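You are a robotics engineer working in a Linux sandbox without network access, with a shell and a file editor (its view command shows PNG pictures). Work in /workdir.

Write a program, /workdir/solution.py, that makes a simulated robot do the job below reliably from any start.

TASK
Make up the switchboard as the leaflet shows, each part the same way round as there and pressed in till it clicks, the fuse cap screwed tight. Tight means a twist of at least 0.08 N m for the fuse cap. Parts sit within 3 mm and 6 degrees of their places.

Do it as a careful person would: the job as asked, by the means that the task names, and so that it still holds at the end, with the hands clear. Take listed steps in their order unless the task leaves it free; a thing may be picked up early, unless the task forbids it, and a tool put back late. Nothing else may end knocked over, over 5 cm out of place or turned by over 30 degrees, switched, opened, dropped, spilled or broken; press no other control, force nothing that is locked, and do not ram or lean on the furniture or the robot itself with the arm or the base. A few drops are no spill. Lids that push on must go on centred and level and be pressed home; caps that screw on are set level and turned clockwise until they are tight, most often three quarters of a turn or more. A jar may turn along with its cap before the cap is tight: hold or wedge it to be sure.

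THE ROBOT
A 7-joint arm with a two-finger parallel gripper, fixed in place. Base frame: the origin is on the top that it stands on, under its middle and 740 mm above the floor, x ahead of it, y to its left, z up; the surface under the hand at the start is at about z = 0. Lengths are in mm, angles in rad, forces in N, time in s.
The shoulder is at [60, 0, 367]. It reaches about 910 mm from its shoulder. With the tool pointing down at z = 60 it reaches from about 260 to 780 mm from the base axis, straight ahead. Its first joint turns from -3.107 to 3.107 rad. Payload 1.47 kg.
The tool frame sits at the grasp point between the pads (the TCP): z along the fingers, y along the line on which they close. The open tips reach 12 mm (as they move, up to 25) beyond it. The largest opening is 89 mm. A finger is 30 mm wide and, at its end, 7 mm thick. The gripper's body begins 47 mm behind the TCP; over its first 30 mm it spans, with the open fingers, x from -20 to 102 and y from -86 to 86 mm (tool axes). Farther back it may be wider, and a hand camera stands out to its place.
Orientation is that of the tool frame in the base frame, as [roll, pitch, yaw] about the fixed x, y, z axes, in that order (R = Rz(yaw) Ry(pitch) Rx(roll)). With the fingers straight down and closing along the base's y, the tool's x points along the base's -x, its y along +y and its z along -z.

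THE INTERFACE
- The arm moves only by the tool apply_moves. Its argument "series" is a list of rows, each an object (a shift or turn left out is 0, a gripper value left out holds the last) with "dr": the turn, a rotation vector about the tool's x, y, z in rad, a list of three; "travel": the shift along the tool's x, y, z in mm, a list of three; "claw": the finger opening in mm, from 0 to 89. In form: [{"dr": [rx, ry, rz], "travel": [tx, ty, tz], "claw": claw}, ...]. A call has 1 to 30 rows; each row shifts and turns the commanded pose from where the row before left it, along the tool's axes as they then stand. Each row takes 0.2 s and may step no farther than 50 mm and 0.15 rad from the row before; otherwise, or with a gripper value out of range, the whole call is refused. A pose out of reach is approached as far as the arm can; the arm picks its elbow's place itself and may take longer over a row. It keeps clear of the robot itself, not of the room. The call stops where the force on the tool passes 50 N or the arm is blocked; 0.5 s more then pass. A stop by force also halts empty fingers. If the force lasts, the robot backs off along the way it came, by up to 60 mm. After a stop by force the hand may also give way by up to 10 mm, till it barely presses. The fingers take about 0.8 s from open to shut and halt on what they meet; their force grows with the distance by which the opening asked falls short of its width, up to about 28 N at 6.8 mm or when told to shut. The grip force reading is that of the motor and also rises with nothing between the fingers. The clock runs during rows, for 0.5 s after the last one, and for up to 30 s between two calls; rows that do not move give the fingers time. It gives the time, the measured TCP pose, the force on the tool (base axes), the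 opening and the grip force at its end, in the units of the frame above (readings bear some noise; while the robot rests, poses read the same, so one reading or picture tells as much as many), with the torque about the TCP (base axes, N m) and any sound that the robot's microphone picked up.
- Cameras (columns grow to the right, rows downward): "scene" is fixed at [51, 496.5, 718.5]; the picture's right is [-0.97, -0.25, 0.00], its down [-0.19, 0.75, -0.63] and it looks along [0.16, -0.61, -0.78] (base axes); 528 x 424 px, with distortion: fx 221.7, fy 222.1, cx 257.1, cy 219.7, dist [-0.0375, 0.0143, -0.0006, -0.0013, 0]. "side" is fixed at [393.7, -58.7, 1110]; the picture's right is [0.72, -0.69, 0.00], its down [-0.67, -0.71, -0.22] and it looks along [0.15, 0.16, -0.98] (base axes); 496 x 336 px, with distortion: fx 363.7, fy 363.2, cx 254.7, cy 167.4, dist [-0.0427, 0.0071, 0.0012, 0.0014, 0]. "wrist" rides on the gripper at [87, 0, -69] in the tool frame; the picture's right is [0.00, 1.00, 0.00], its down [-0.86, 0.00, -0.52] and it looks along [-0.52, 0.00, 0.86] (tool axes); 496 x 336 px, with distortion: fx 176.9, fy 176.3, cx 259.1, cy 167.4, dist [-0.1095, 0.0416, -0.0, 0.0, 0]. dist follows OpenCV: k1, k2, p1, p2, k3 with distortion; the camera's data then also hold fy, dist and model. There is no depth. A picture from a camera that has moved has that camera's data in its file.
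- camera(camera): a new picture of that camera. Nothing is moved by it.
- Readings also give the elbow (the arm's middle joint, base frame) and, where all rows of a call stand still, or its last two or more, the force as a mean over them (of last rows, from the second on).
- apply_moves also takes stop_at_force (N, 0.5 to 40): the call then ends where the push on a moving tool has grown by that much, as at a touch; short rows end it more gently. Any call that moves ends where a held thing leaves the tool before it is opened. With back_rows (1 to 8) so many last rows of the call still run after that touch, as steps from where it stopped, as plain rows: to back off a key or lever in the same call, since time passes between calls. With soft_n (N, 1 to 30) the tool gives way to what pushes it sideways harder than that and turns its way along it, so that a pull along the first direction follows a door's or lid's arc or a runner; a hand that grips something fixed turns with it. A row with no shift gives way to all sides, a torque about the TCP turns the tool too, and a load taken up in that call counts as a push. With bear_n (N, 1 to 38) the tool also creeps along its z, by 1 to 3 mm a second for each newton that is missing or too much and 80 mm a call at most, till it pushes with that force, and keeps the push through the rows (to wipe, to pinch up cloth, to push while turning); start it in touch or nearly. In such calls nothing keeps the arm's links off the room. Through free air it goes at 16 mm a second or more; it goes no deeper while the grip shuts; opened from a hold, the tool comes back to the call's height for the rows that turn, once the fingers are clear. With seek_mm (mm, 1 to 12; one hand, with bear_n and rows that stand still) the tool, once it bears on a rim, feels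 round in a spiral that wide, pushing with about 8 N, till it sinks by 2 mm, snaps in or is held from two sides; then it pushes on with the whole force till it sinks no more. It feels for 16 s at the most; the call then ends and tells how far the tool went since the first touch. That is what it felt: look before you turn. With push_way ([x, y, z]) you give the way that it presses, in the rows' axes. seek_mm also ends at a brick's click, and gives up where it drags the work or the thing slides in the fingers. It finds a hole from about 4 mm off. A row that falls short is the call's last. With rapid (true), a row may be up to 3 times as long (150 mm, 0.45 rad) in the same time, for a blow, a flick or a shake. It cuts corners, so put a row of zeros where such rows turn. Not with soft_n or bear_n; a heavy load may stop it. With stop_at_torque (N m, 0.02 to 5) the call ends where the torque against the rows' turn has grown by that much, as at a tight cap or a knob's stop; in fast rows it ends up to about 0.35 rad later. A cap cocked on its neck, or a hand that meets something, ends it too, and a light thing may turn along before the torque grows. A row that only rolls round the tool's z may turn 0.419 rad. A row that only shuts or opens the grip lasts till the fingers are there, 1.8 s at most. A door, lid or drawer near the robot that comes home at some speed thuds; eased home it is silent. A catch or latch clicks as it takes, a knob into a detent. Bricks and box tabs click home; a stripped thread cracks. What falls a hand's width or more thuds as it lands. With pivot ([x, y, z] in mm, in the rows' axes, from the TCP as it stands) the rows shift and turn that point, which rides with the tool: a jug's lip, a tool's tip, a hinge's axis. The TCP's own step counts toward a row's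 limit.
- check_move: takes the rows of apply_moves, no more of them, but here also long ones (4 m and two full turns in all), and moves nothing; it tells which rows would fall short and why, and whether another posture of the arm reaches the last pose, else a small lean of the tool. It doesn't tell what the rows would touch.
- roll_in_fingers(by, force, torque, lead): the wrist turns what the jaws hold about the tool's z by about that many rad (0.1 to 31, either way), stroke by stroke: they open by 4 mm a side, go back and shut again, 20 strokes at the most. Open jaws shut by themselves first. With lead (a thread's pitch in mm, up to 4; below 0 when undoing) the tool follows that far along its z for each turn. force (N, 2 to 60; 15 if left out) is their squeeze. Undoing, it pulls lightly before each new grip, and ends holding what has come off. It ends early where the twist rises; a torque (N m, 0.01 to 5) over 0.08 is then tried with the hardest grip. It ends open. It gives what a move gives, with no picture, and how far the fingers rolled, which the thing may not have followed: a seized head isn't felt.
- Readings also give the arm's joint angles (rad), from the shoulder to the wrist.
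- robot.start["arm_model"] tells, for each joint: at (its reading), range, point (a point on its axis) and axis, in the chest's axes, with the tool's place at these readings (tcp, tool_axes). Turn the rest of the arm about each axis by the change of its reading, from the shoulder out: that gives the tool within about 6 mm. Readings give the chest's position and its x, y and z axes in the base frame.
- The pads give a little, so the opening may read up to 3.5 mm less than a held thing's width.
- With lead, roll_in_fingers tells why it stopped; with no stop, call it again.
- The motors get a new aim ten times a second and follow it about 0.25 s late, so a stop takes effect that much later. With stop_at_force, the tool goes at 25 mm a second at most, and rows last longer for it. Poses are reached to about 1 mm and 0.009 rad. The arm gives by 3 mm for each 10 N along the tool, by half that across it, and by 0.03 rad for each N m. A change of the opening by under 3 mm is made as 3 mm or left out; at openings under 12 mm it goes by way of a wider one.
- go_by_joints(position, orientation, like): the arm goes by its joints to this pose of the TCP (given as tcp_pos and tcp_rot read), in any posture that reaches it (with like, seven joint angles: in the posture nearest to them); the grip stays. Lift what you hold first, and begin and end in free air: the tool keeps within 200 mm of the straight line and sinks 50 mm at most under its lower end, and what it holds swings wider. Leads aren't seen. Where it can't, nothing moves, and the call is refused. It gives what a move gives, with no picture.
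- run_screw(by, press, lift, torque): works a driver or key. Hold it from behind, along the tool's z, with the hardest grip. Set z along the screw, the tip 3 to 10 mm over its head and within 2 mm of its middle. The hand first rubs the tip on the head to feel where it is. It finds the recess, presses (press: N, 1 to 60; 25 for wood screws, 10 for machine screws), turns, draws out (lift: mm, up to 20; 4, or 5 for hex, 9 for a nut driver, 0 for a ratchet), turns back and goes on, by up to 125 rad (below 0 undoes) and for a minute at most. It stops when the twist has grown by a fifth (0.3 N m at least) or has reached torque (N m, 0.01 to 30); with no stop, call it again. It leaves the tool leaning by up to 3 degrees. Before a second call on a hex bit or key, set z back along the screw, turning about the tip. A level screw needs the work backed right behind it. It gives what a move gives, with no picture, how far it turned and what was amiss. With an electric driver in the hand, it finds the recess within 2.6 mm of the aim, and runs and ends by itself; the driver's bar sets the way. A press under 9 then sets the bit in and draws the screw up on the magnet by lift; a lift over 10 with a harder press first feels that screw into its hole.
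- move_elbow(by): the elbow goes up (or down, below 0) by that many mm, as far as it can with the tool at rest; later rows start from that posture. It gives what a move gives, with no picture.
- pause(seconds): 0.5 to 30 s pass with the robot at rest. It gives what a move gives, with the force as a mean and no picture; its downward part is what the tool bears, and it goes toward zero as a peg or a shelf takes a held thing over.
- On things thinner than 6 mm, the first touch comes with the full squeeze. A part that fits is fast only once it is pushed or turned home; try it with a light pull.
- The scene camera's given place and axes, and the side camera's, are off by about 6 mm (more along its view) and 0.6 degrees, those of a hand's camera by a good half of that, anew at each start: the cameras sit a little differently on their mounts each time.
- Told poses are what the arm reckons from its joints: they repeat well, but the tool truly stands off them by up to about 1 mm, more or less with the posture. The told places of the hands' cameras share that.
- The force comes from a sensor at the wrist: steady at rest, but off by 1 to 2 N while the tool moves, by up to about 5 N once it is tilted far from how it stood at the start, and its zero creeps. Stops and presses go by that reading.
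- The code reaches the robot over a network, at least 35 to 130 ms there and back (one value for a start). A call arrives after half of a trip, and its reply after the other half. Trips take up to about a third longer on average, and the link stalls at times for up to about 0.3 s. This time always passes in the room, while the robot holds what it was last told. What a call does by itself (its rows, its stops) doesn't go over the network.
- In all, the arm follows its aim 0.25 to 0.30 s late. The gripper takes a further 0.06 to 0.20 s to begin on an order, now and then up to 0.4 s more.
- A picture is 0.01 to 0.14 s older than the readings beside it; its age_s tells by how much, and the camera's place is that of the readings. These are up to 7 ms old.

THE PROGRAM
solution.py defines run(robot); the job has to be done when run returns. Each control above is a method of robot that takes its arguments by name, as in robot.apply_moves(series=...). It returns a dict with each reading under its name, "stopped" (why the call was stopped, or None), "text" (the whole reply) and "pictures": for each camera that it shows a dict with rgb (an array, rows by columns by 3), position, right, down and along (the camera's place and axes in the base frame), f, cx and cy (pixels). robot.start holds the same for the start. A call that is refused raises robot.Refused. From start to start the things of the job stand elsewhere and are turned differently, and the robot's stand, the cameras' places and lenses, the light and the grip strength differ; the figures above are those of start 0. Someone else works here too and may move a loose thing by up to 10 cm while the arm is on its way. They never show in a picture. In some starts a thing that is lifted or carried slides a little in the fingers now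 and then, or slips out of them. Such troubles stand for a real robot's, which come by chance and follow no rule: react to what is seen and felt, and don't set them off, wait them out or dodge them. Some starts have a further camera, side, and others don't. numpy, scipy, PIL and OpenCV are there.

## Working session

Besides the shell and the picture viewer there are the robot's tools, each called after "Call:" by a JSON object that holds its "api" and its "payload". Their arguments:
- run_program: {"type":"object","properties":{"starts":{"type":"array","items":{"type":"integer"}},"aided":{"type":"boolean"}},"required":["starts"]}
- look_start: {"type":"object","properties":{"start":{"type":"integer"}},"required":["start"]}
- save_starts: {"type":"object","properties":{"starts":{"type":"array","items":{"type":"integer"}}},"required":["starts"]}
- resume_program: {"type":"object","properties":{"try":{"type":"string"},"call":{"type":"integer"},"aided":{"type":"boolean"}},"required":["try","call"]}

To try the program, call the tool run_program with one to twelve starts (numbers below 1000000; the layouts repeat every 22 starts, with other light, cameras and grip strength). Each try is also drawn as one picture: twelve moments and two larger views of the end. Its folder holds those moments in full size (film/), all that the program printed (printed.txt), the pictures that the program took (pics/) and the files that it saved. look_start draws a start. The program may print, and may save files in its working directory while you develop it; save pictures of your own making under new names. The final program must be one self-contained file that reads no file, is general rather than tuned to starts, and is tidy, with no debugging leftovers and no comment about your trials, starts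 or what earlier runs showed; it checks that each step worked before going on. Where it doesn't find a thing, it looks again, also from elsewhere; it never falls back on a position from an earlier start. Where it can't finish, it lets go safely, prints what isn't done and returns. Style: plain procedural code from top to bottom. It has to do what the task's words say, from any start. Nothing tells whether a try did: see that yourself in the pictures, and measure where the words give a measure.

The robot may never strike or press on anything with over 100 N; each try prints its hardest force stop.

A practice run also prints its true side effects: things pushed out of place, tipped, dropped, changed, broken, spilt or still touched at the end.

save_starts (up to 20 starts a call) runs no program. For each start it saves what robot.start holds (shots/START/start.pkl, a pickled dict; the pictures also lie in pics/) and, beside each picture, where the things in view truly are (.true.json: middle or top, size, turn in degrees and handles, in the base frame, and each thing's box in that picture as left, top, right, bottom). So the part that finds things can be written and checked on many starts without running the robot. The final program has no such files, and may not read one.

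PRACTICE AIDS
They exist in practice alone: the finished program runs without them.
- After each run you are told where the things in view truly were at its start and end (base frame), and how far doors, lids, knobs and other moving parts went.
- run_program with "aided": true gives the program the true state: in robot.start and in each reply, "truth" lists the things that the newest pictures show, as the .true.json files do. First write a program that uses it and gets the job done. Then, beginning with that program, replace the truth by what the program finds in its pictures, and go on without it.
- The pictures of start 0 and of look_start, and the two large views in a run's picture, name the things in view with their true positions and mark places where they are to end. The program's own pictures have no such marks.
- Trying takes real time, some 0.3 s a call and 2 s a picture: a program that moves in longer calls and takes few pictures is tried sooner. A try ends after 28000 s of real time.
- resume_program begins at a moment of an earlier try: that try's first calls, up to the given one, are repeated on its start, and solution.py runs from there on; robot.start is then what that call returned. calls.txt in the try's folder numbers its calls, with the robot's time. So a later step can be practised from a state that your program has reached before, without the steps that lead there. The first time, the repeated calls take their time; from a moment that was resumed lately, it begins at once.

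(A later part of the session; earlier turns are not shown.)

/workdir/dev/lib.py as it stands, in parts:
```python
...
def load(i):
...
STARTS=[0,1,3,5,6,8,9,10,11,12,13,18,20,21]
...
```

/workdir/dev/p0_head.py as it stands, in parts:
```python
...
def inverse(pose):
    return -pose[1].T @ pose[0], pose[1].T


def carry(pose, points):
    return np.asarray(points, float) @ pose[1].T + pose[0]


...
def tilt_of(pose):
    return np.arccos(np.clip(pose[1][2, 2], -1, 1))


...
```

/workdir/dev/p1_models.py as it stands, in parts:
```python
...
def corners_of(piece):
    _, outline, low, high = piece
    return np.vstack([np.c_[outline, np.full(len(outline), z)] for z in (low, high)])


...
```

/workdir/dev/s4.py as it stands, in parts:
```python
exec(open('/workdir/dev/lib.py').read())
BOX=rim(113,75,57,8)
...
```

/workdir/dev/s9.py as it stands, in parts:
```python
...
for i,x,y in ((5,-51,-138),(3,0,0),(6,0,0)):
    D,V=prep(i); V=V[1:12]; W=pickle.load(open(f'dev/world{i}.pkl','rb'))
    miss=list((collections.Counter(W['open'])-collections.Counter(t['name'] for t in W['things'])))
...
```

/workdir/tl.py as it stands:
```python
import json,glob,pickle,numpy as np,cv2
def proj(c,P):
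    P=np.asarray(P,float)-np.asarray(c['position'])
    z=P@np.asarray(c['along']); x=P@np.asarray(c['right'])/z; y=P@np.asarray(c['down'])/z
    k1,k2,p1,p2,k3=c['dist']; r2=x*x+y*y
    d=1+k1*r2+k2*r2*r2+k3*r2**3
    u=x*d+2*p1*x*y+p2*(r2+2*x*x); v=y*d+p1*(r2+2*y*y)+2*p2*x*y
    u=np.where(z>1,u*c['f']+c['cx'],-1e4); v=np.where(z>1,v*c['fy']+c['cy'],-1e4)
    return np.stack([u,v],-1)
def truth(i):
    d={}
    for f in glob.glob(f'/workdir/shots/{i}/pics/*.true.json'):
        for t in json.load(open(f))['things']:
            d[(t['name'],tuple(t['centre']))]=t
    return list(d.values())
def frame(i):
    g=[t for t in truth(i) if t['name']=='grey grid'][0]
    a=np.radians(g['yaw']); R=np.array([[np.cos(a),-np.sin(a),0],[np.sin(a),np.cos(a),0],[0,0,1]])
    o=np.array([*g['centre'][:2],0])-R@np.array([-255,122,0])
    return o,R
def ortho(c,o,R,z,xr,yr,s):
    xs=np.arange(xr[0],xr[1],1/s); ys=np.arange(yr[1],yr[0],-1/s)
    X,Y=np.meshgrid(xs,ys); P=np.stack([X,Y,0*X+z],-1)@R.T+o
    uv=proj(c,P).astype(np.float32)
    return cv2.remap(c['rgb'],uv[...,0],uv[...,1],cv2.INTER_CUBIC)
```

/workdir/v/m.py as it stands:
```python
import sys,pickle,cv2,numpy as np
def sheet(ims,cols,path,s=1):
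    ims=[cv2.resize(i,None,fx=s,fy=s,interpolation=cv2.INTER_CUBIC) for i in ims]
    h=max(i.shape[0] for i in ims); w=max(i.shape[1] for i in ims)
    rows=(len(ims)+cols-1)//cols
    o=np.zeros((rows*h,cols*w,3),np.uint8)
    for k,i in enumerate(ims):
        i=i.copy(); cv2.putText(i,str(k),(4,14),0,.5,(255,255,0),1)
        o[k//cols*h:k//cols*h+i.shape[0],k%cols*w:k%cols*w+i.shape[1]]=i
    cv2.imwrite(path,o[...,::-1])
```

```bash
cd /workdir; cat > dev/w1.py <<'E'
exec(open('/workdir/dev/lib.py').read())
ims=[]
for i in STARTS:
    W=pickle.load(open(f'dev/world{i}.pkl','rb')); K=W['kit']
    im=np.full((330,560,3),255,np.uint8)
    def px(P): 
        q=carry(inverse(K),P); return np.int32(np.c_[280+q[:,0]*.5,130-q[:,1]*.5])
    for n,p in W['fixed']+[(t['name'],t['pose']) for t in W['things']]:
        for pc in SHAPES[n]:
            c=COLOURS[pc[0]][0][1]; c=tuple(int(min(255,x*.9)) for x in c)
            h=cv2.convexHull(px(carry(p,corners_of(pc))))
            if n in('mat','leaflet','stand','box'): cv2.polylines(im,[h],True,(120,120,120))
            else: cv2.fillPoly(im,[h],c); cv2.polylines(im,[h],True,(0,0,0) if tilt_of(p)<.05 else (255,0,0))
    for r in (230,712):
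        a=np.linspace(0,6.3,100); cv2.polylines(im,[px(np.c_[60+r*np.cos(a),r*np.sin(a),0*a])],False,(0,160,0))
    cv2.putText(im,str(i),(5,20),0,.7,(0,0,0),2); ims.append(im)
ims+= [ims[0]*0+255]
cv2.imwrite('v/lay.png',np.vstack([np.hstack(ims[k:k+3]) for k in range(0,15,3)])[...,::-1])
E
python3 dev/w1.py; cat runs/014_start14/calls.txt | head -20; python3 - <<'E'
import pickle
s=pickle.load(open('/workdir/shots/0/start.pkl','rb'))
print(s.keys()); print(s['arm_model']); print(s['text'][:600])
E
```

```text
1 3.6 s go_by_joints
2 5.8 s apply_moves
3 6.0 s camera
4 7.6 s apply_moves
5 8.7 s apply_moves
6 9.8 s apply_moves
7 10.7 s apply_moves
8 12.6 s apply_moves
9 13.7 s apply_moves
10 14.9 s apply_moves
11 15.1 s camera
12 16.6 s apply_moves
13 17.5 s apply_moves
14 18.4 s apply_moves
15 20.0 s apply_moves
16 37.3 s apply_moves
17 38.4 s apply_moves
18 39.5 s apply_moves
19 40.6 s apply_moves
20 42.9 s apply_moves
dict_keys(['stopped', 'text', 'time', 'tcp_pos', 'tcp_rot', 'force', 'torque', 'opening', 'finger_force', 'joint angles', 'elbow', 'chest position', 'chest axes', 'pictures', 'arm_model'])
{'at': [1.52437, -0.73112, -1.16797, 2.22652, -0.68609, 1.32226, -2.4665], 'range': [[-3.05433, 3.05433], [-2.02458, 2.05949], [-3.05433, 3.05433], [-0.05236, 3.15905], [-3.05433, 3.05433], [-1.65806, 3.10669], [-3.05433, 3.05433]], 'point': [[60.0, 0.0, 0.0], [60.0, 0.0, 0.0], [50.9, -195.4, 218.2], [99.9, -182.4, 231.9], [401.7, -4.8, 205.6], [401.7, -4.8, 205.6], [461.1, 42.6, 108.5]], 'axis': [[0.0, 0.0, 1.0], [-0.9989, 0.0464, 0.0], [-0.031, -0.667, 0.7444], [-0.3598, 0.7023, 0.6143], [0.758, 0.6039, -0.2464], [-0.623, 0.7822, 0.0004], [-0.0007, -0.0001, -1.0]], 'slides': [False, False, False, False, False, False, False], 'tcp': [461.0, 42.6, -41.3], 'tool_axes': [[-1.0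, 0.0025, 0.0007], [0.0025, 1.0, -0.0001], [-0.0007, -0.0001, -1.0]]}
time: 0.0
tcp_pos: [461.0, 42.4, 325.9]
tcp_rot: [-3.142, 0.0, 3.138]
force: [0.0, 0.0, 0.0]
torque: [0.0, 0.0, 0.0]
opening: 88.8
finger_force: 0.1
joint angles: [1.524, -0.731, -1.168, 2.227, -0.686, 1.323, -2.466]
elbow: [99.9, -182.2, 598.8]
chest position: [0.1, -0.0, 366.9]
chest axes: [[1.0, -0.0004, 0.0], [0.0004, 1.0, 0.0], [0.0, 0.0, 1.0]]
```

View /workdir/v/lay.png

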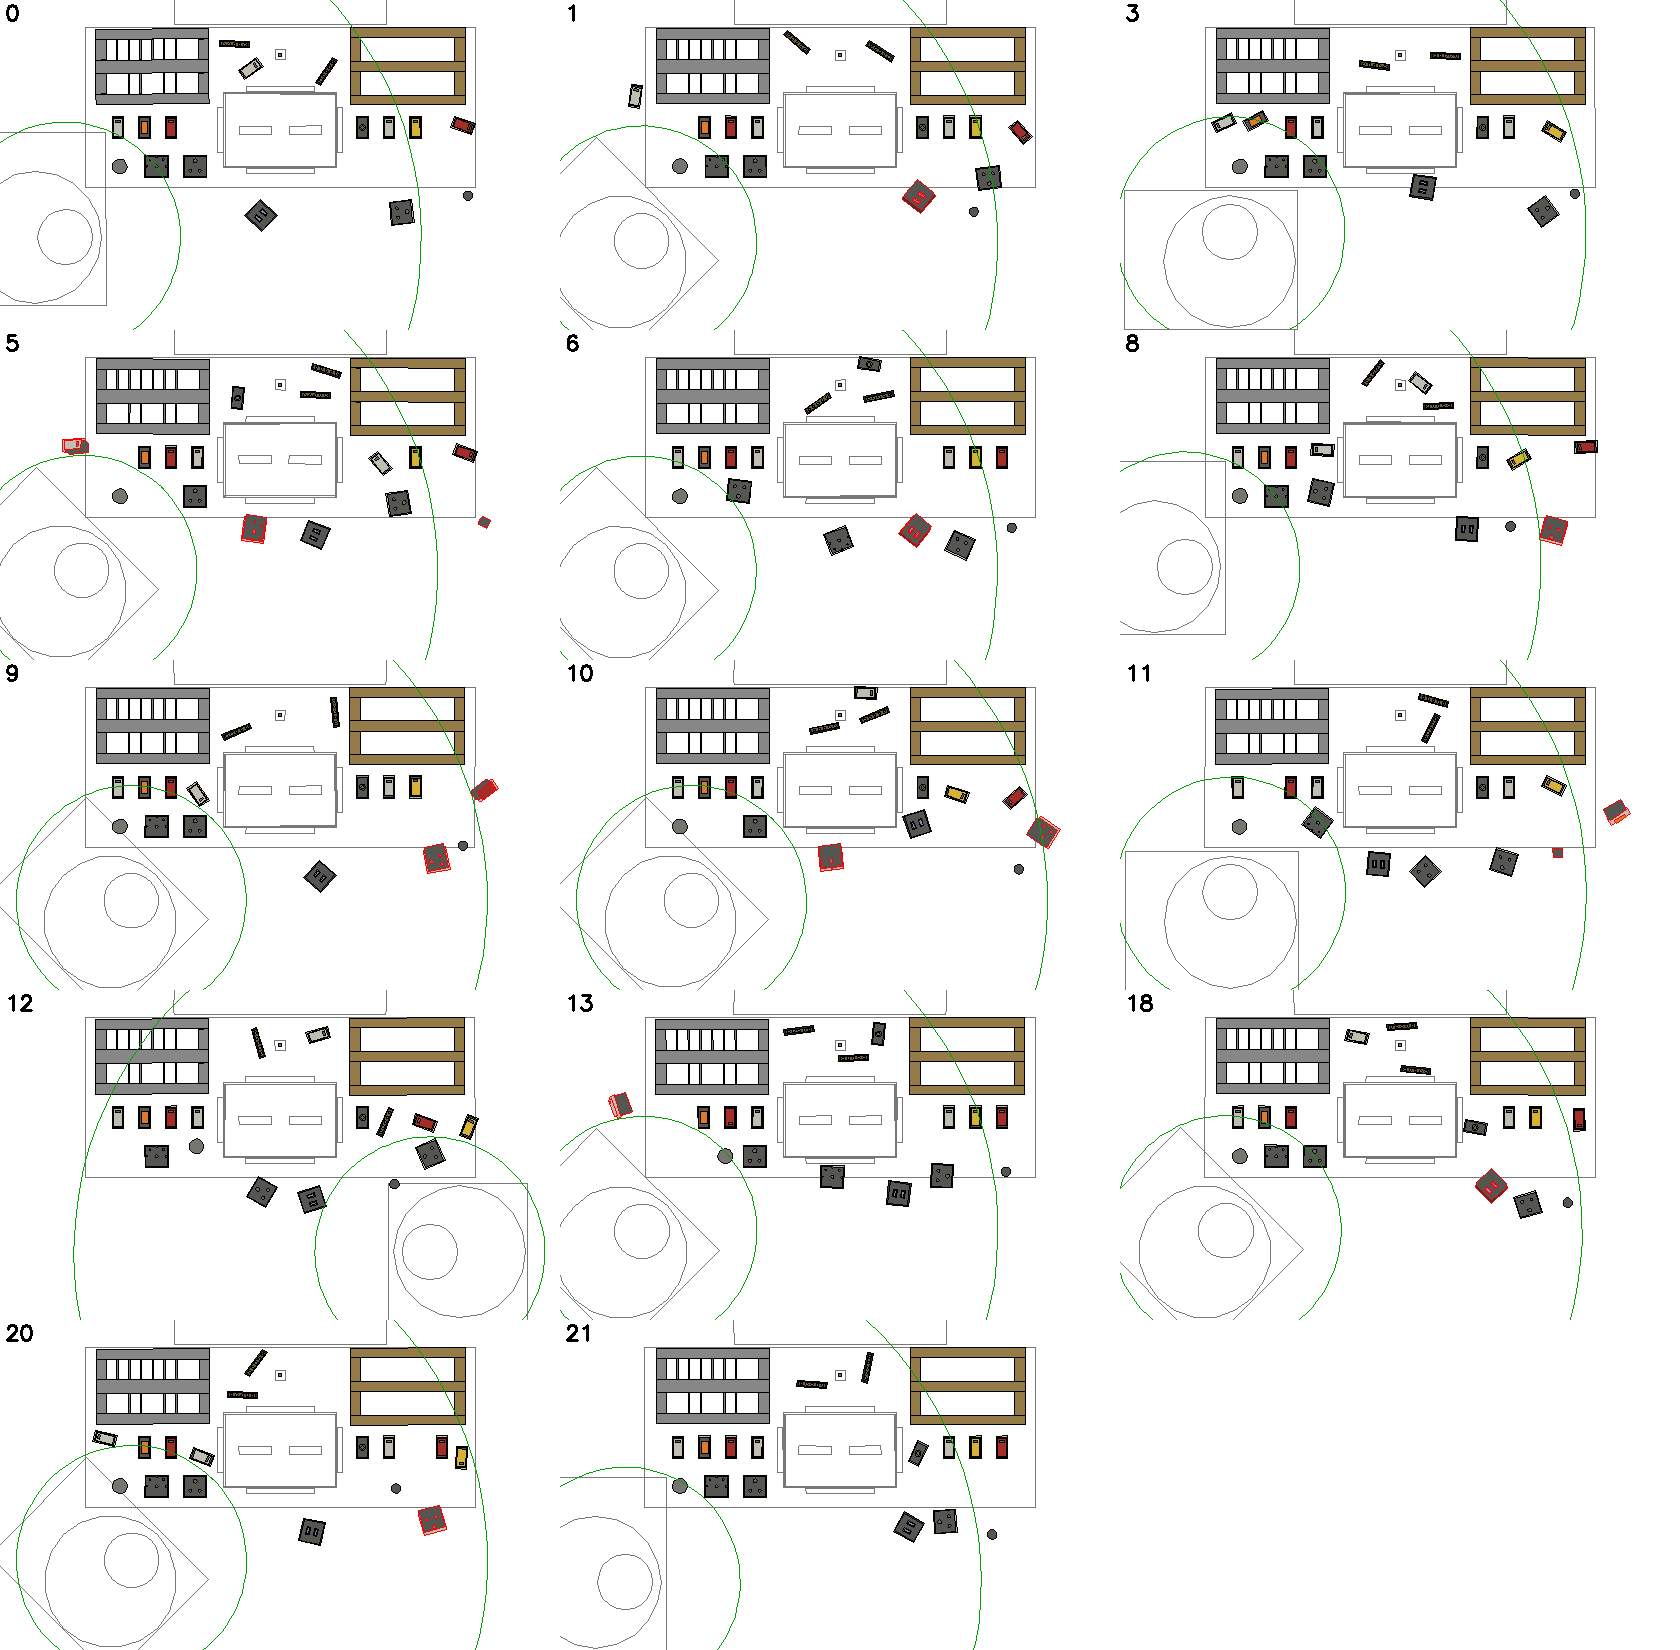

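```bash
cd /workdir; grep -l "cal.pkl" dev/*.py; cat dev/s3.py; echo ----; cat dev/s2.py; echo ----; cat dev/s1.py; cat v/m.py | head -40; ls runs/014_start14/pics | head -5; ls pics | head
```

```text
dev/s2.py
dev/s3.py
dev/s4.py
dev/t2.py
dev/t3.py
dev/t4.py
dev/t5.py
exec(open('/workdir/dev/lib.py').read())
cal=pickle.load(open('dev/cal.pkl','rb'))
for i in STARTS:
    D=load(i); t=time.time()
    learn_colours(np.median(D['pics'][0]['pic']['rgb'][305:330,200:320].reshape(-1,3),0)/(138,133,123)); t1=time.time()
    m,k=find_kit(D['views'][0]); e=chain(inverse(cal[i][1][0]),k)
    print(i,CAMERA['gain'].round(2),'%.1f %.1fs'%(t1-t,time.time()-t1),round(m),e[0].round(),round(np.degrees(yaw_of(e)),1))
----
exec(open('/workdir/dev/lib.py').read())
cal=pickle.load(open('dev/cal.pkl','rb')); ims=[]
for i,k in((11,0),(11,2),(11,4),(11,8),(0,4),(0,0),(9,6),(10,7),(12,4)):
    D=load(i); CAMERA['error'],ps=cal[i]; v=D['views'][k]; im=(255*(u8(v)/255)**.75).astype(np.uint8); draw(v,'stand',placed(),im); draw(v,'mat',ps[0],im)
    draw(v,'leaflet',chain(ps[0],(np.array([0,215,0]),turn([-.524,0,0]))),im)
    P=D['pics'][k]; T=(np.array(P['tcp_pos']),Rotation.from_euler('xyz',P['tcp_rot']).as_matrix()); w=P['opening']
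    tip=25.2-55+np.sqrt(55**2-((w-17)/2)**2)
    for s in (0,1): draw(v,'finger',chain(T,placed(0,w/2*(1-2*s),tip,s*np.pi)),im,col=(255,0,255))
    ims.append(im)
sheet(ims,3,'v/a.png',1)
----
exec(open('/workdir/dev/lib.py').read())
D=load(int(sys.argv[1]))
sheet([u8(v) for v in D['views'][:12]],3,'v/a.png',1)
for i in STARTS:
    D=load(i); kit=(D['O'],D['K'])
    print(i,' | '.join('%s(%d,%d,%d;%d°t%d)'%(n[:7],*chain(inverse(kit),p)[0],(t['yaw']-np.degrees(yaw_of(kit))+180)%360-180,t['tilt']) for n,p,t in true_things(D) if n not in('grid','face plate')))
print(D['truth'][0])
import sys,pickle,cv2,numpy as np
def sheet(ims,cols,path,s=1):
    ims=[cv2.resize(i,None,fx=s,fy=s,interpolation=cv2.INTER_CUBIC) for i in ims]
    h=max(i.shape[0] for i in ims); w=max(i.shape[1] for i in ims)
    rows=(len(ims)+cols-1)//cols
    o=np.zeros((rows*h,cols*w,3),np.uint8)
    for k,i in enumerate(ims):
        i=i.copy(); cv2.putText(i,str(k),(4,14),0,.5,(255,255,0),1)
        o[k//cols*h:k//cols*h+i.shape[0],k%cols*w:k%cols*w+i.shape[1]]=i
    cv2.imwrite(path,o[...,::-1])
000_scene.json
000_scene.png
000_side.json
000_side.png
000_wrist.json
```

```bash
cd /workdir; cat dev/t2.py; echo ---; cat dev/t1.py | head -30; python3 - <<'E'
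import pickle,numpy as np,sys
sys.path.insert(0,'v')
from m import sheet
P=pickle.load(open('runs/014_start14/pics.pkl','rb')); print(len(P))
sheet([P[k][0]['rgb'] for k in (2,9,11,27,len(P)-14,len(P)-13,len(P)-5,len(P)-4,len(P)-1)],3,'v/a.png',1)
E
```

```text
exec(open('/workdir/dev/lib.py').read())
BOX=rim(113,75,57,8)
GRID=np.vstack([rim(113,75,13,10),rim(92.5,20.8,13,10,(0,34),-1),rim(92.5,20.8,13,10,(0,-34),-1)])
PLATE=np.vstack([rim(115,77,8,10),rim(94.5,23.25,8,10,(0,34),-1),rim(94.5,23.25,8,10,(0,-34),-1)])
out={}
for i in STARTS:
    D=load(i); kit=(D['O'],D['K']); V=D['views'][1:12]; t=time.time()
    (b,),s0=fit_edges(V[:3],[(BOX,kit,1)],(8,6,4,2),[20,20,.01,.01,.01,10],True)
    e0=CAMERA['error'].copy()
    ps,s=fit_edges(V,[(BOX,b,1),(GRID,chain(b,placed(-255,127,19)),1),(PLATE,chain(b,placed(255,127,24)),1)],(4,3,2,1.5),[20,20,.01,.01,.01,10],True)
    print(i,'%.1fs %.2f %.2f'%(time.time()-t,s0,s),e0.round(1),CAMERA['error'].round(2),'box',chain(inverse(kit),ps[0])[0][:2].round(1),'%.2f'%np.degrees(yaw_of(chain(inverse(kit),ps[0]))),*[chain(inverse(ps[0]),p)[0][:2].round(1) for p in ps[1:]])
    out[i]=(CAMERA['error'],ps)
pickle.dump(out,open('/workdir/dev/cal.pkl','wb'))
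---
import sys,pickle,time; sys.path[:0]=['dev','.']
from gather import *
from tl import frame
for i in (0,3,9,12,14,21):
    st=pickle.load(open(f'shots/{i}/start.pkl','rb')); read_arm(st); o,K=frame(i); O=o+K@[0,-5,0]
    print(i,ARM['shoulder'].round(),O.round())
    t=time.time()
    for tg,d,s in [([430,0,0],540,0)]+[(O+[0,0,40],260,s) for s in(-1.5,0,1.5)]+[(O+K@[x,y,25],290,0) for x,y in ((0, 140), (-260, 100), (-380, -60), (-200, -90), (0, -140), (200, -90), (380, -60), (260, 100))]:
        v=view_pose(np.array(tg,float),d,s)
        print('  ',np.round(tg), None if v is None else (v[0].round(),round(np.arccos(-v[1][2,2].clip(-1,1)),2),v[2].round(2))) if i in(3,21) or v is None else 0
    print(time.time()-t)
65
```

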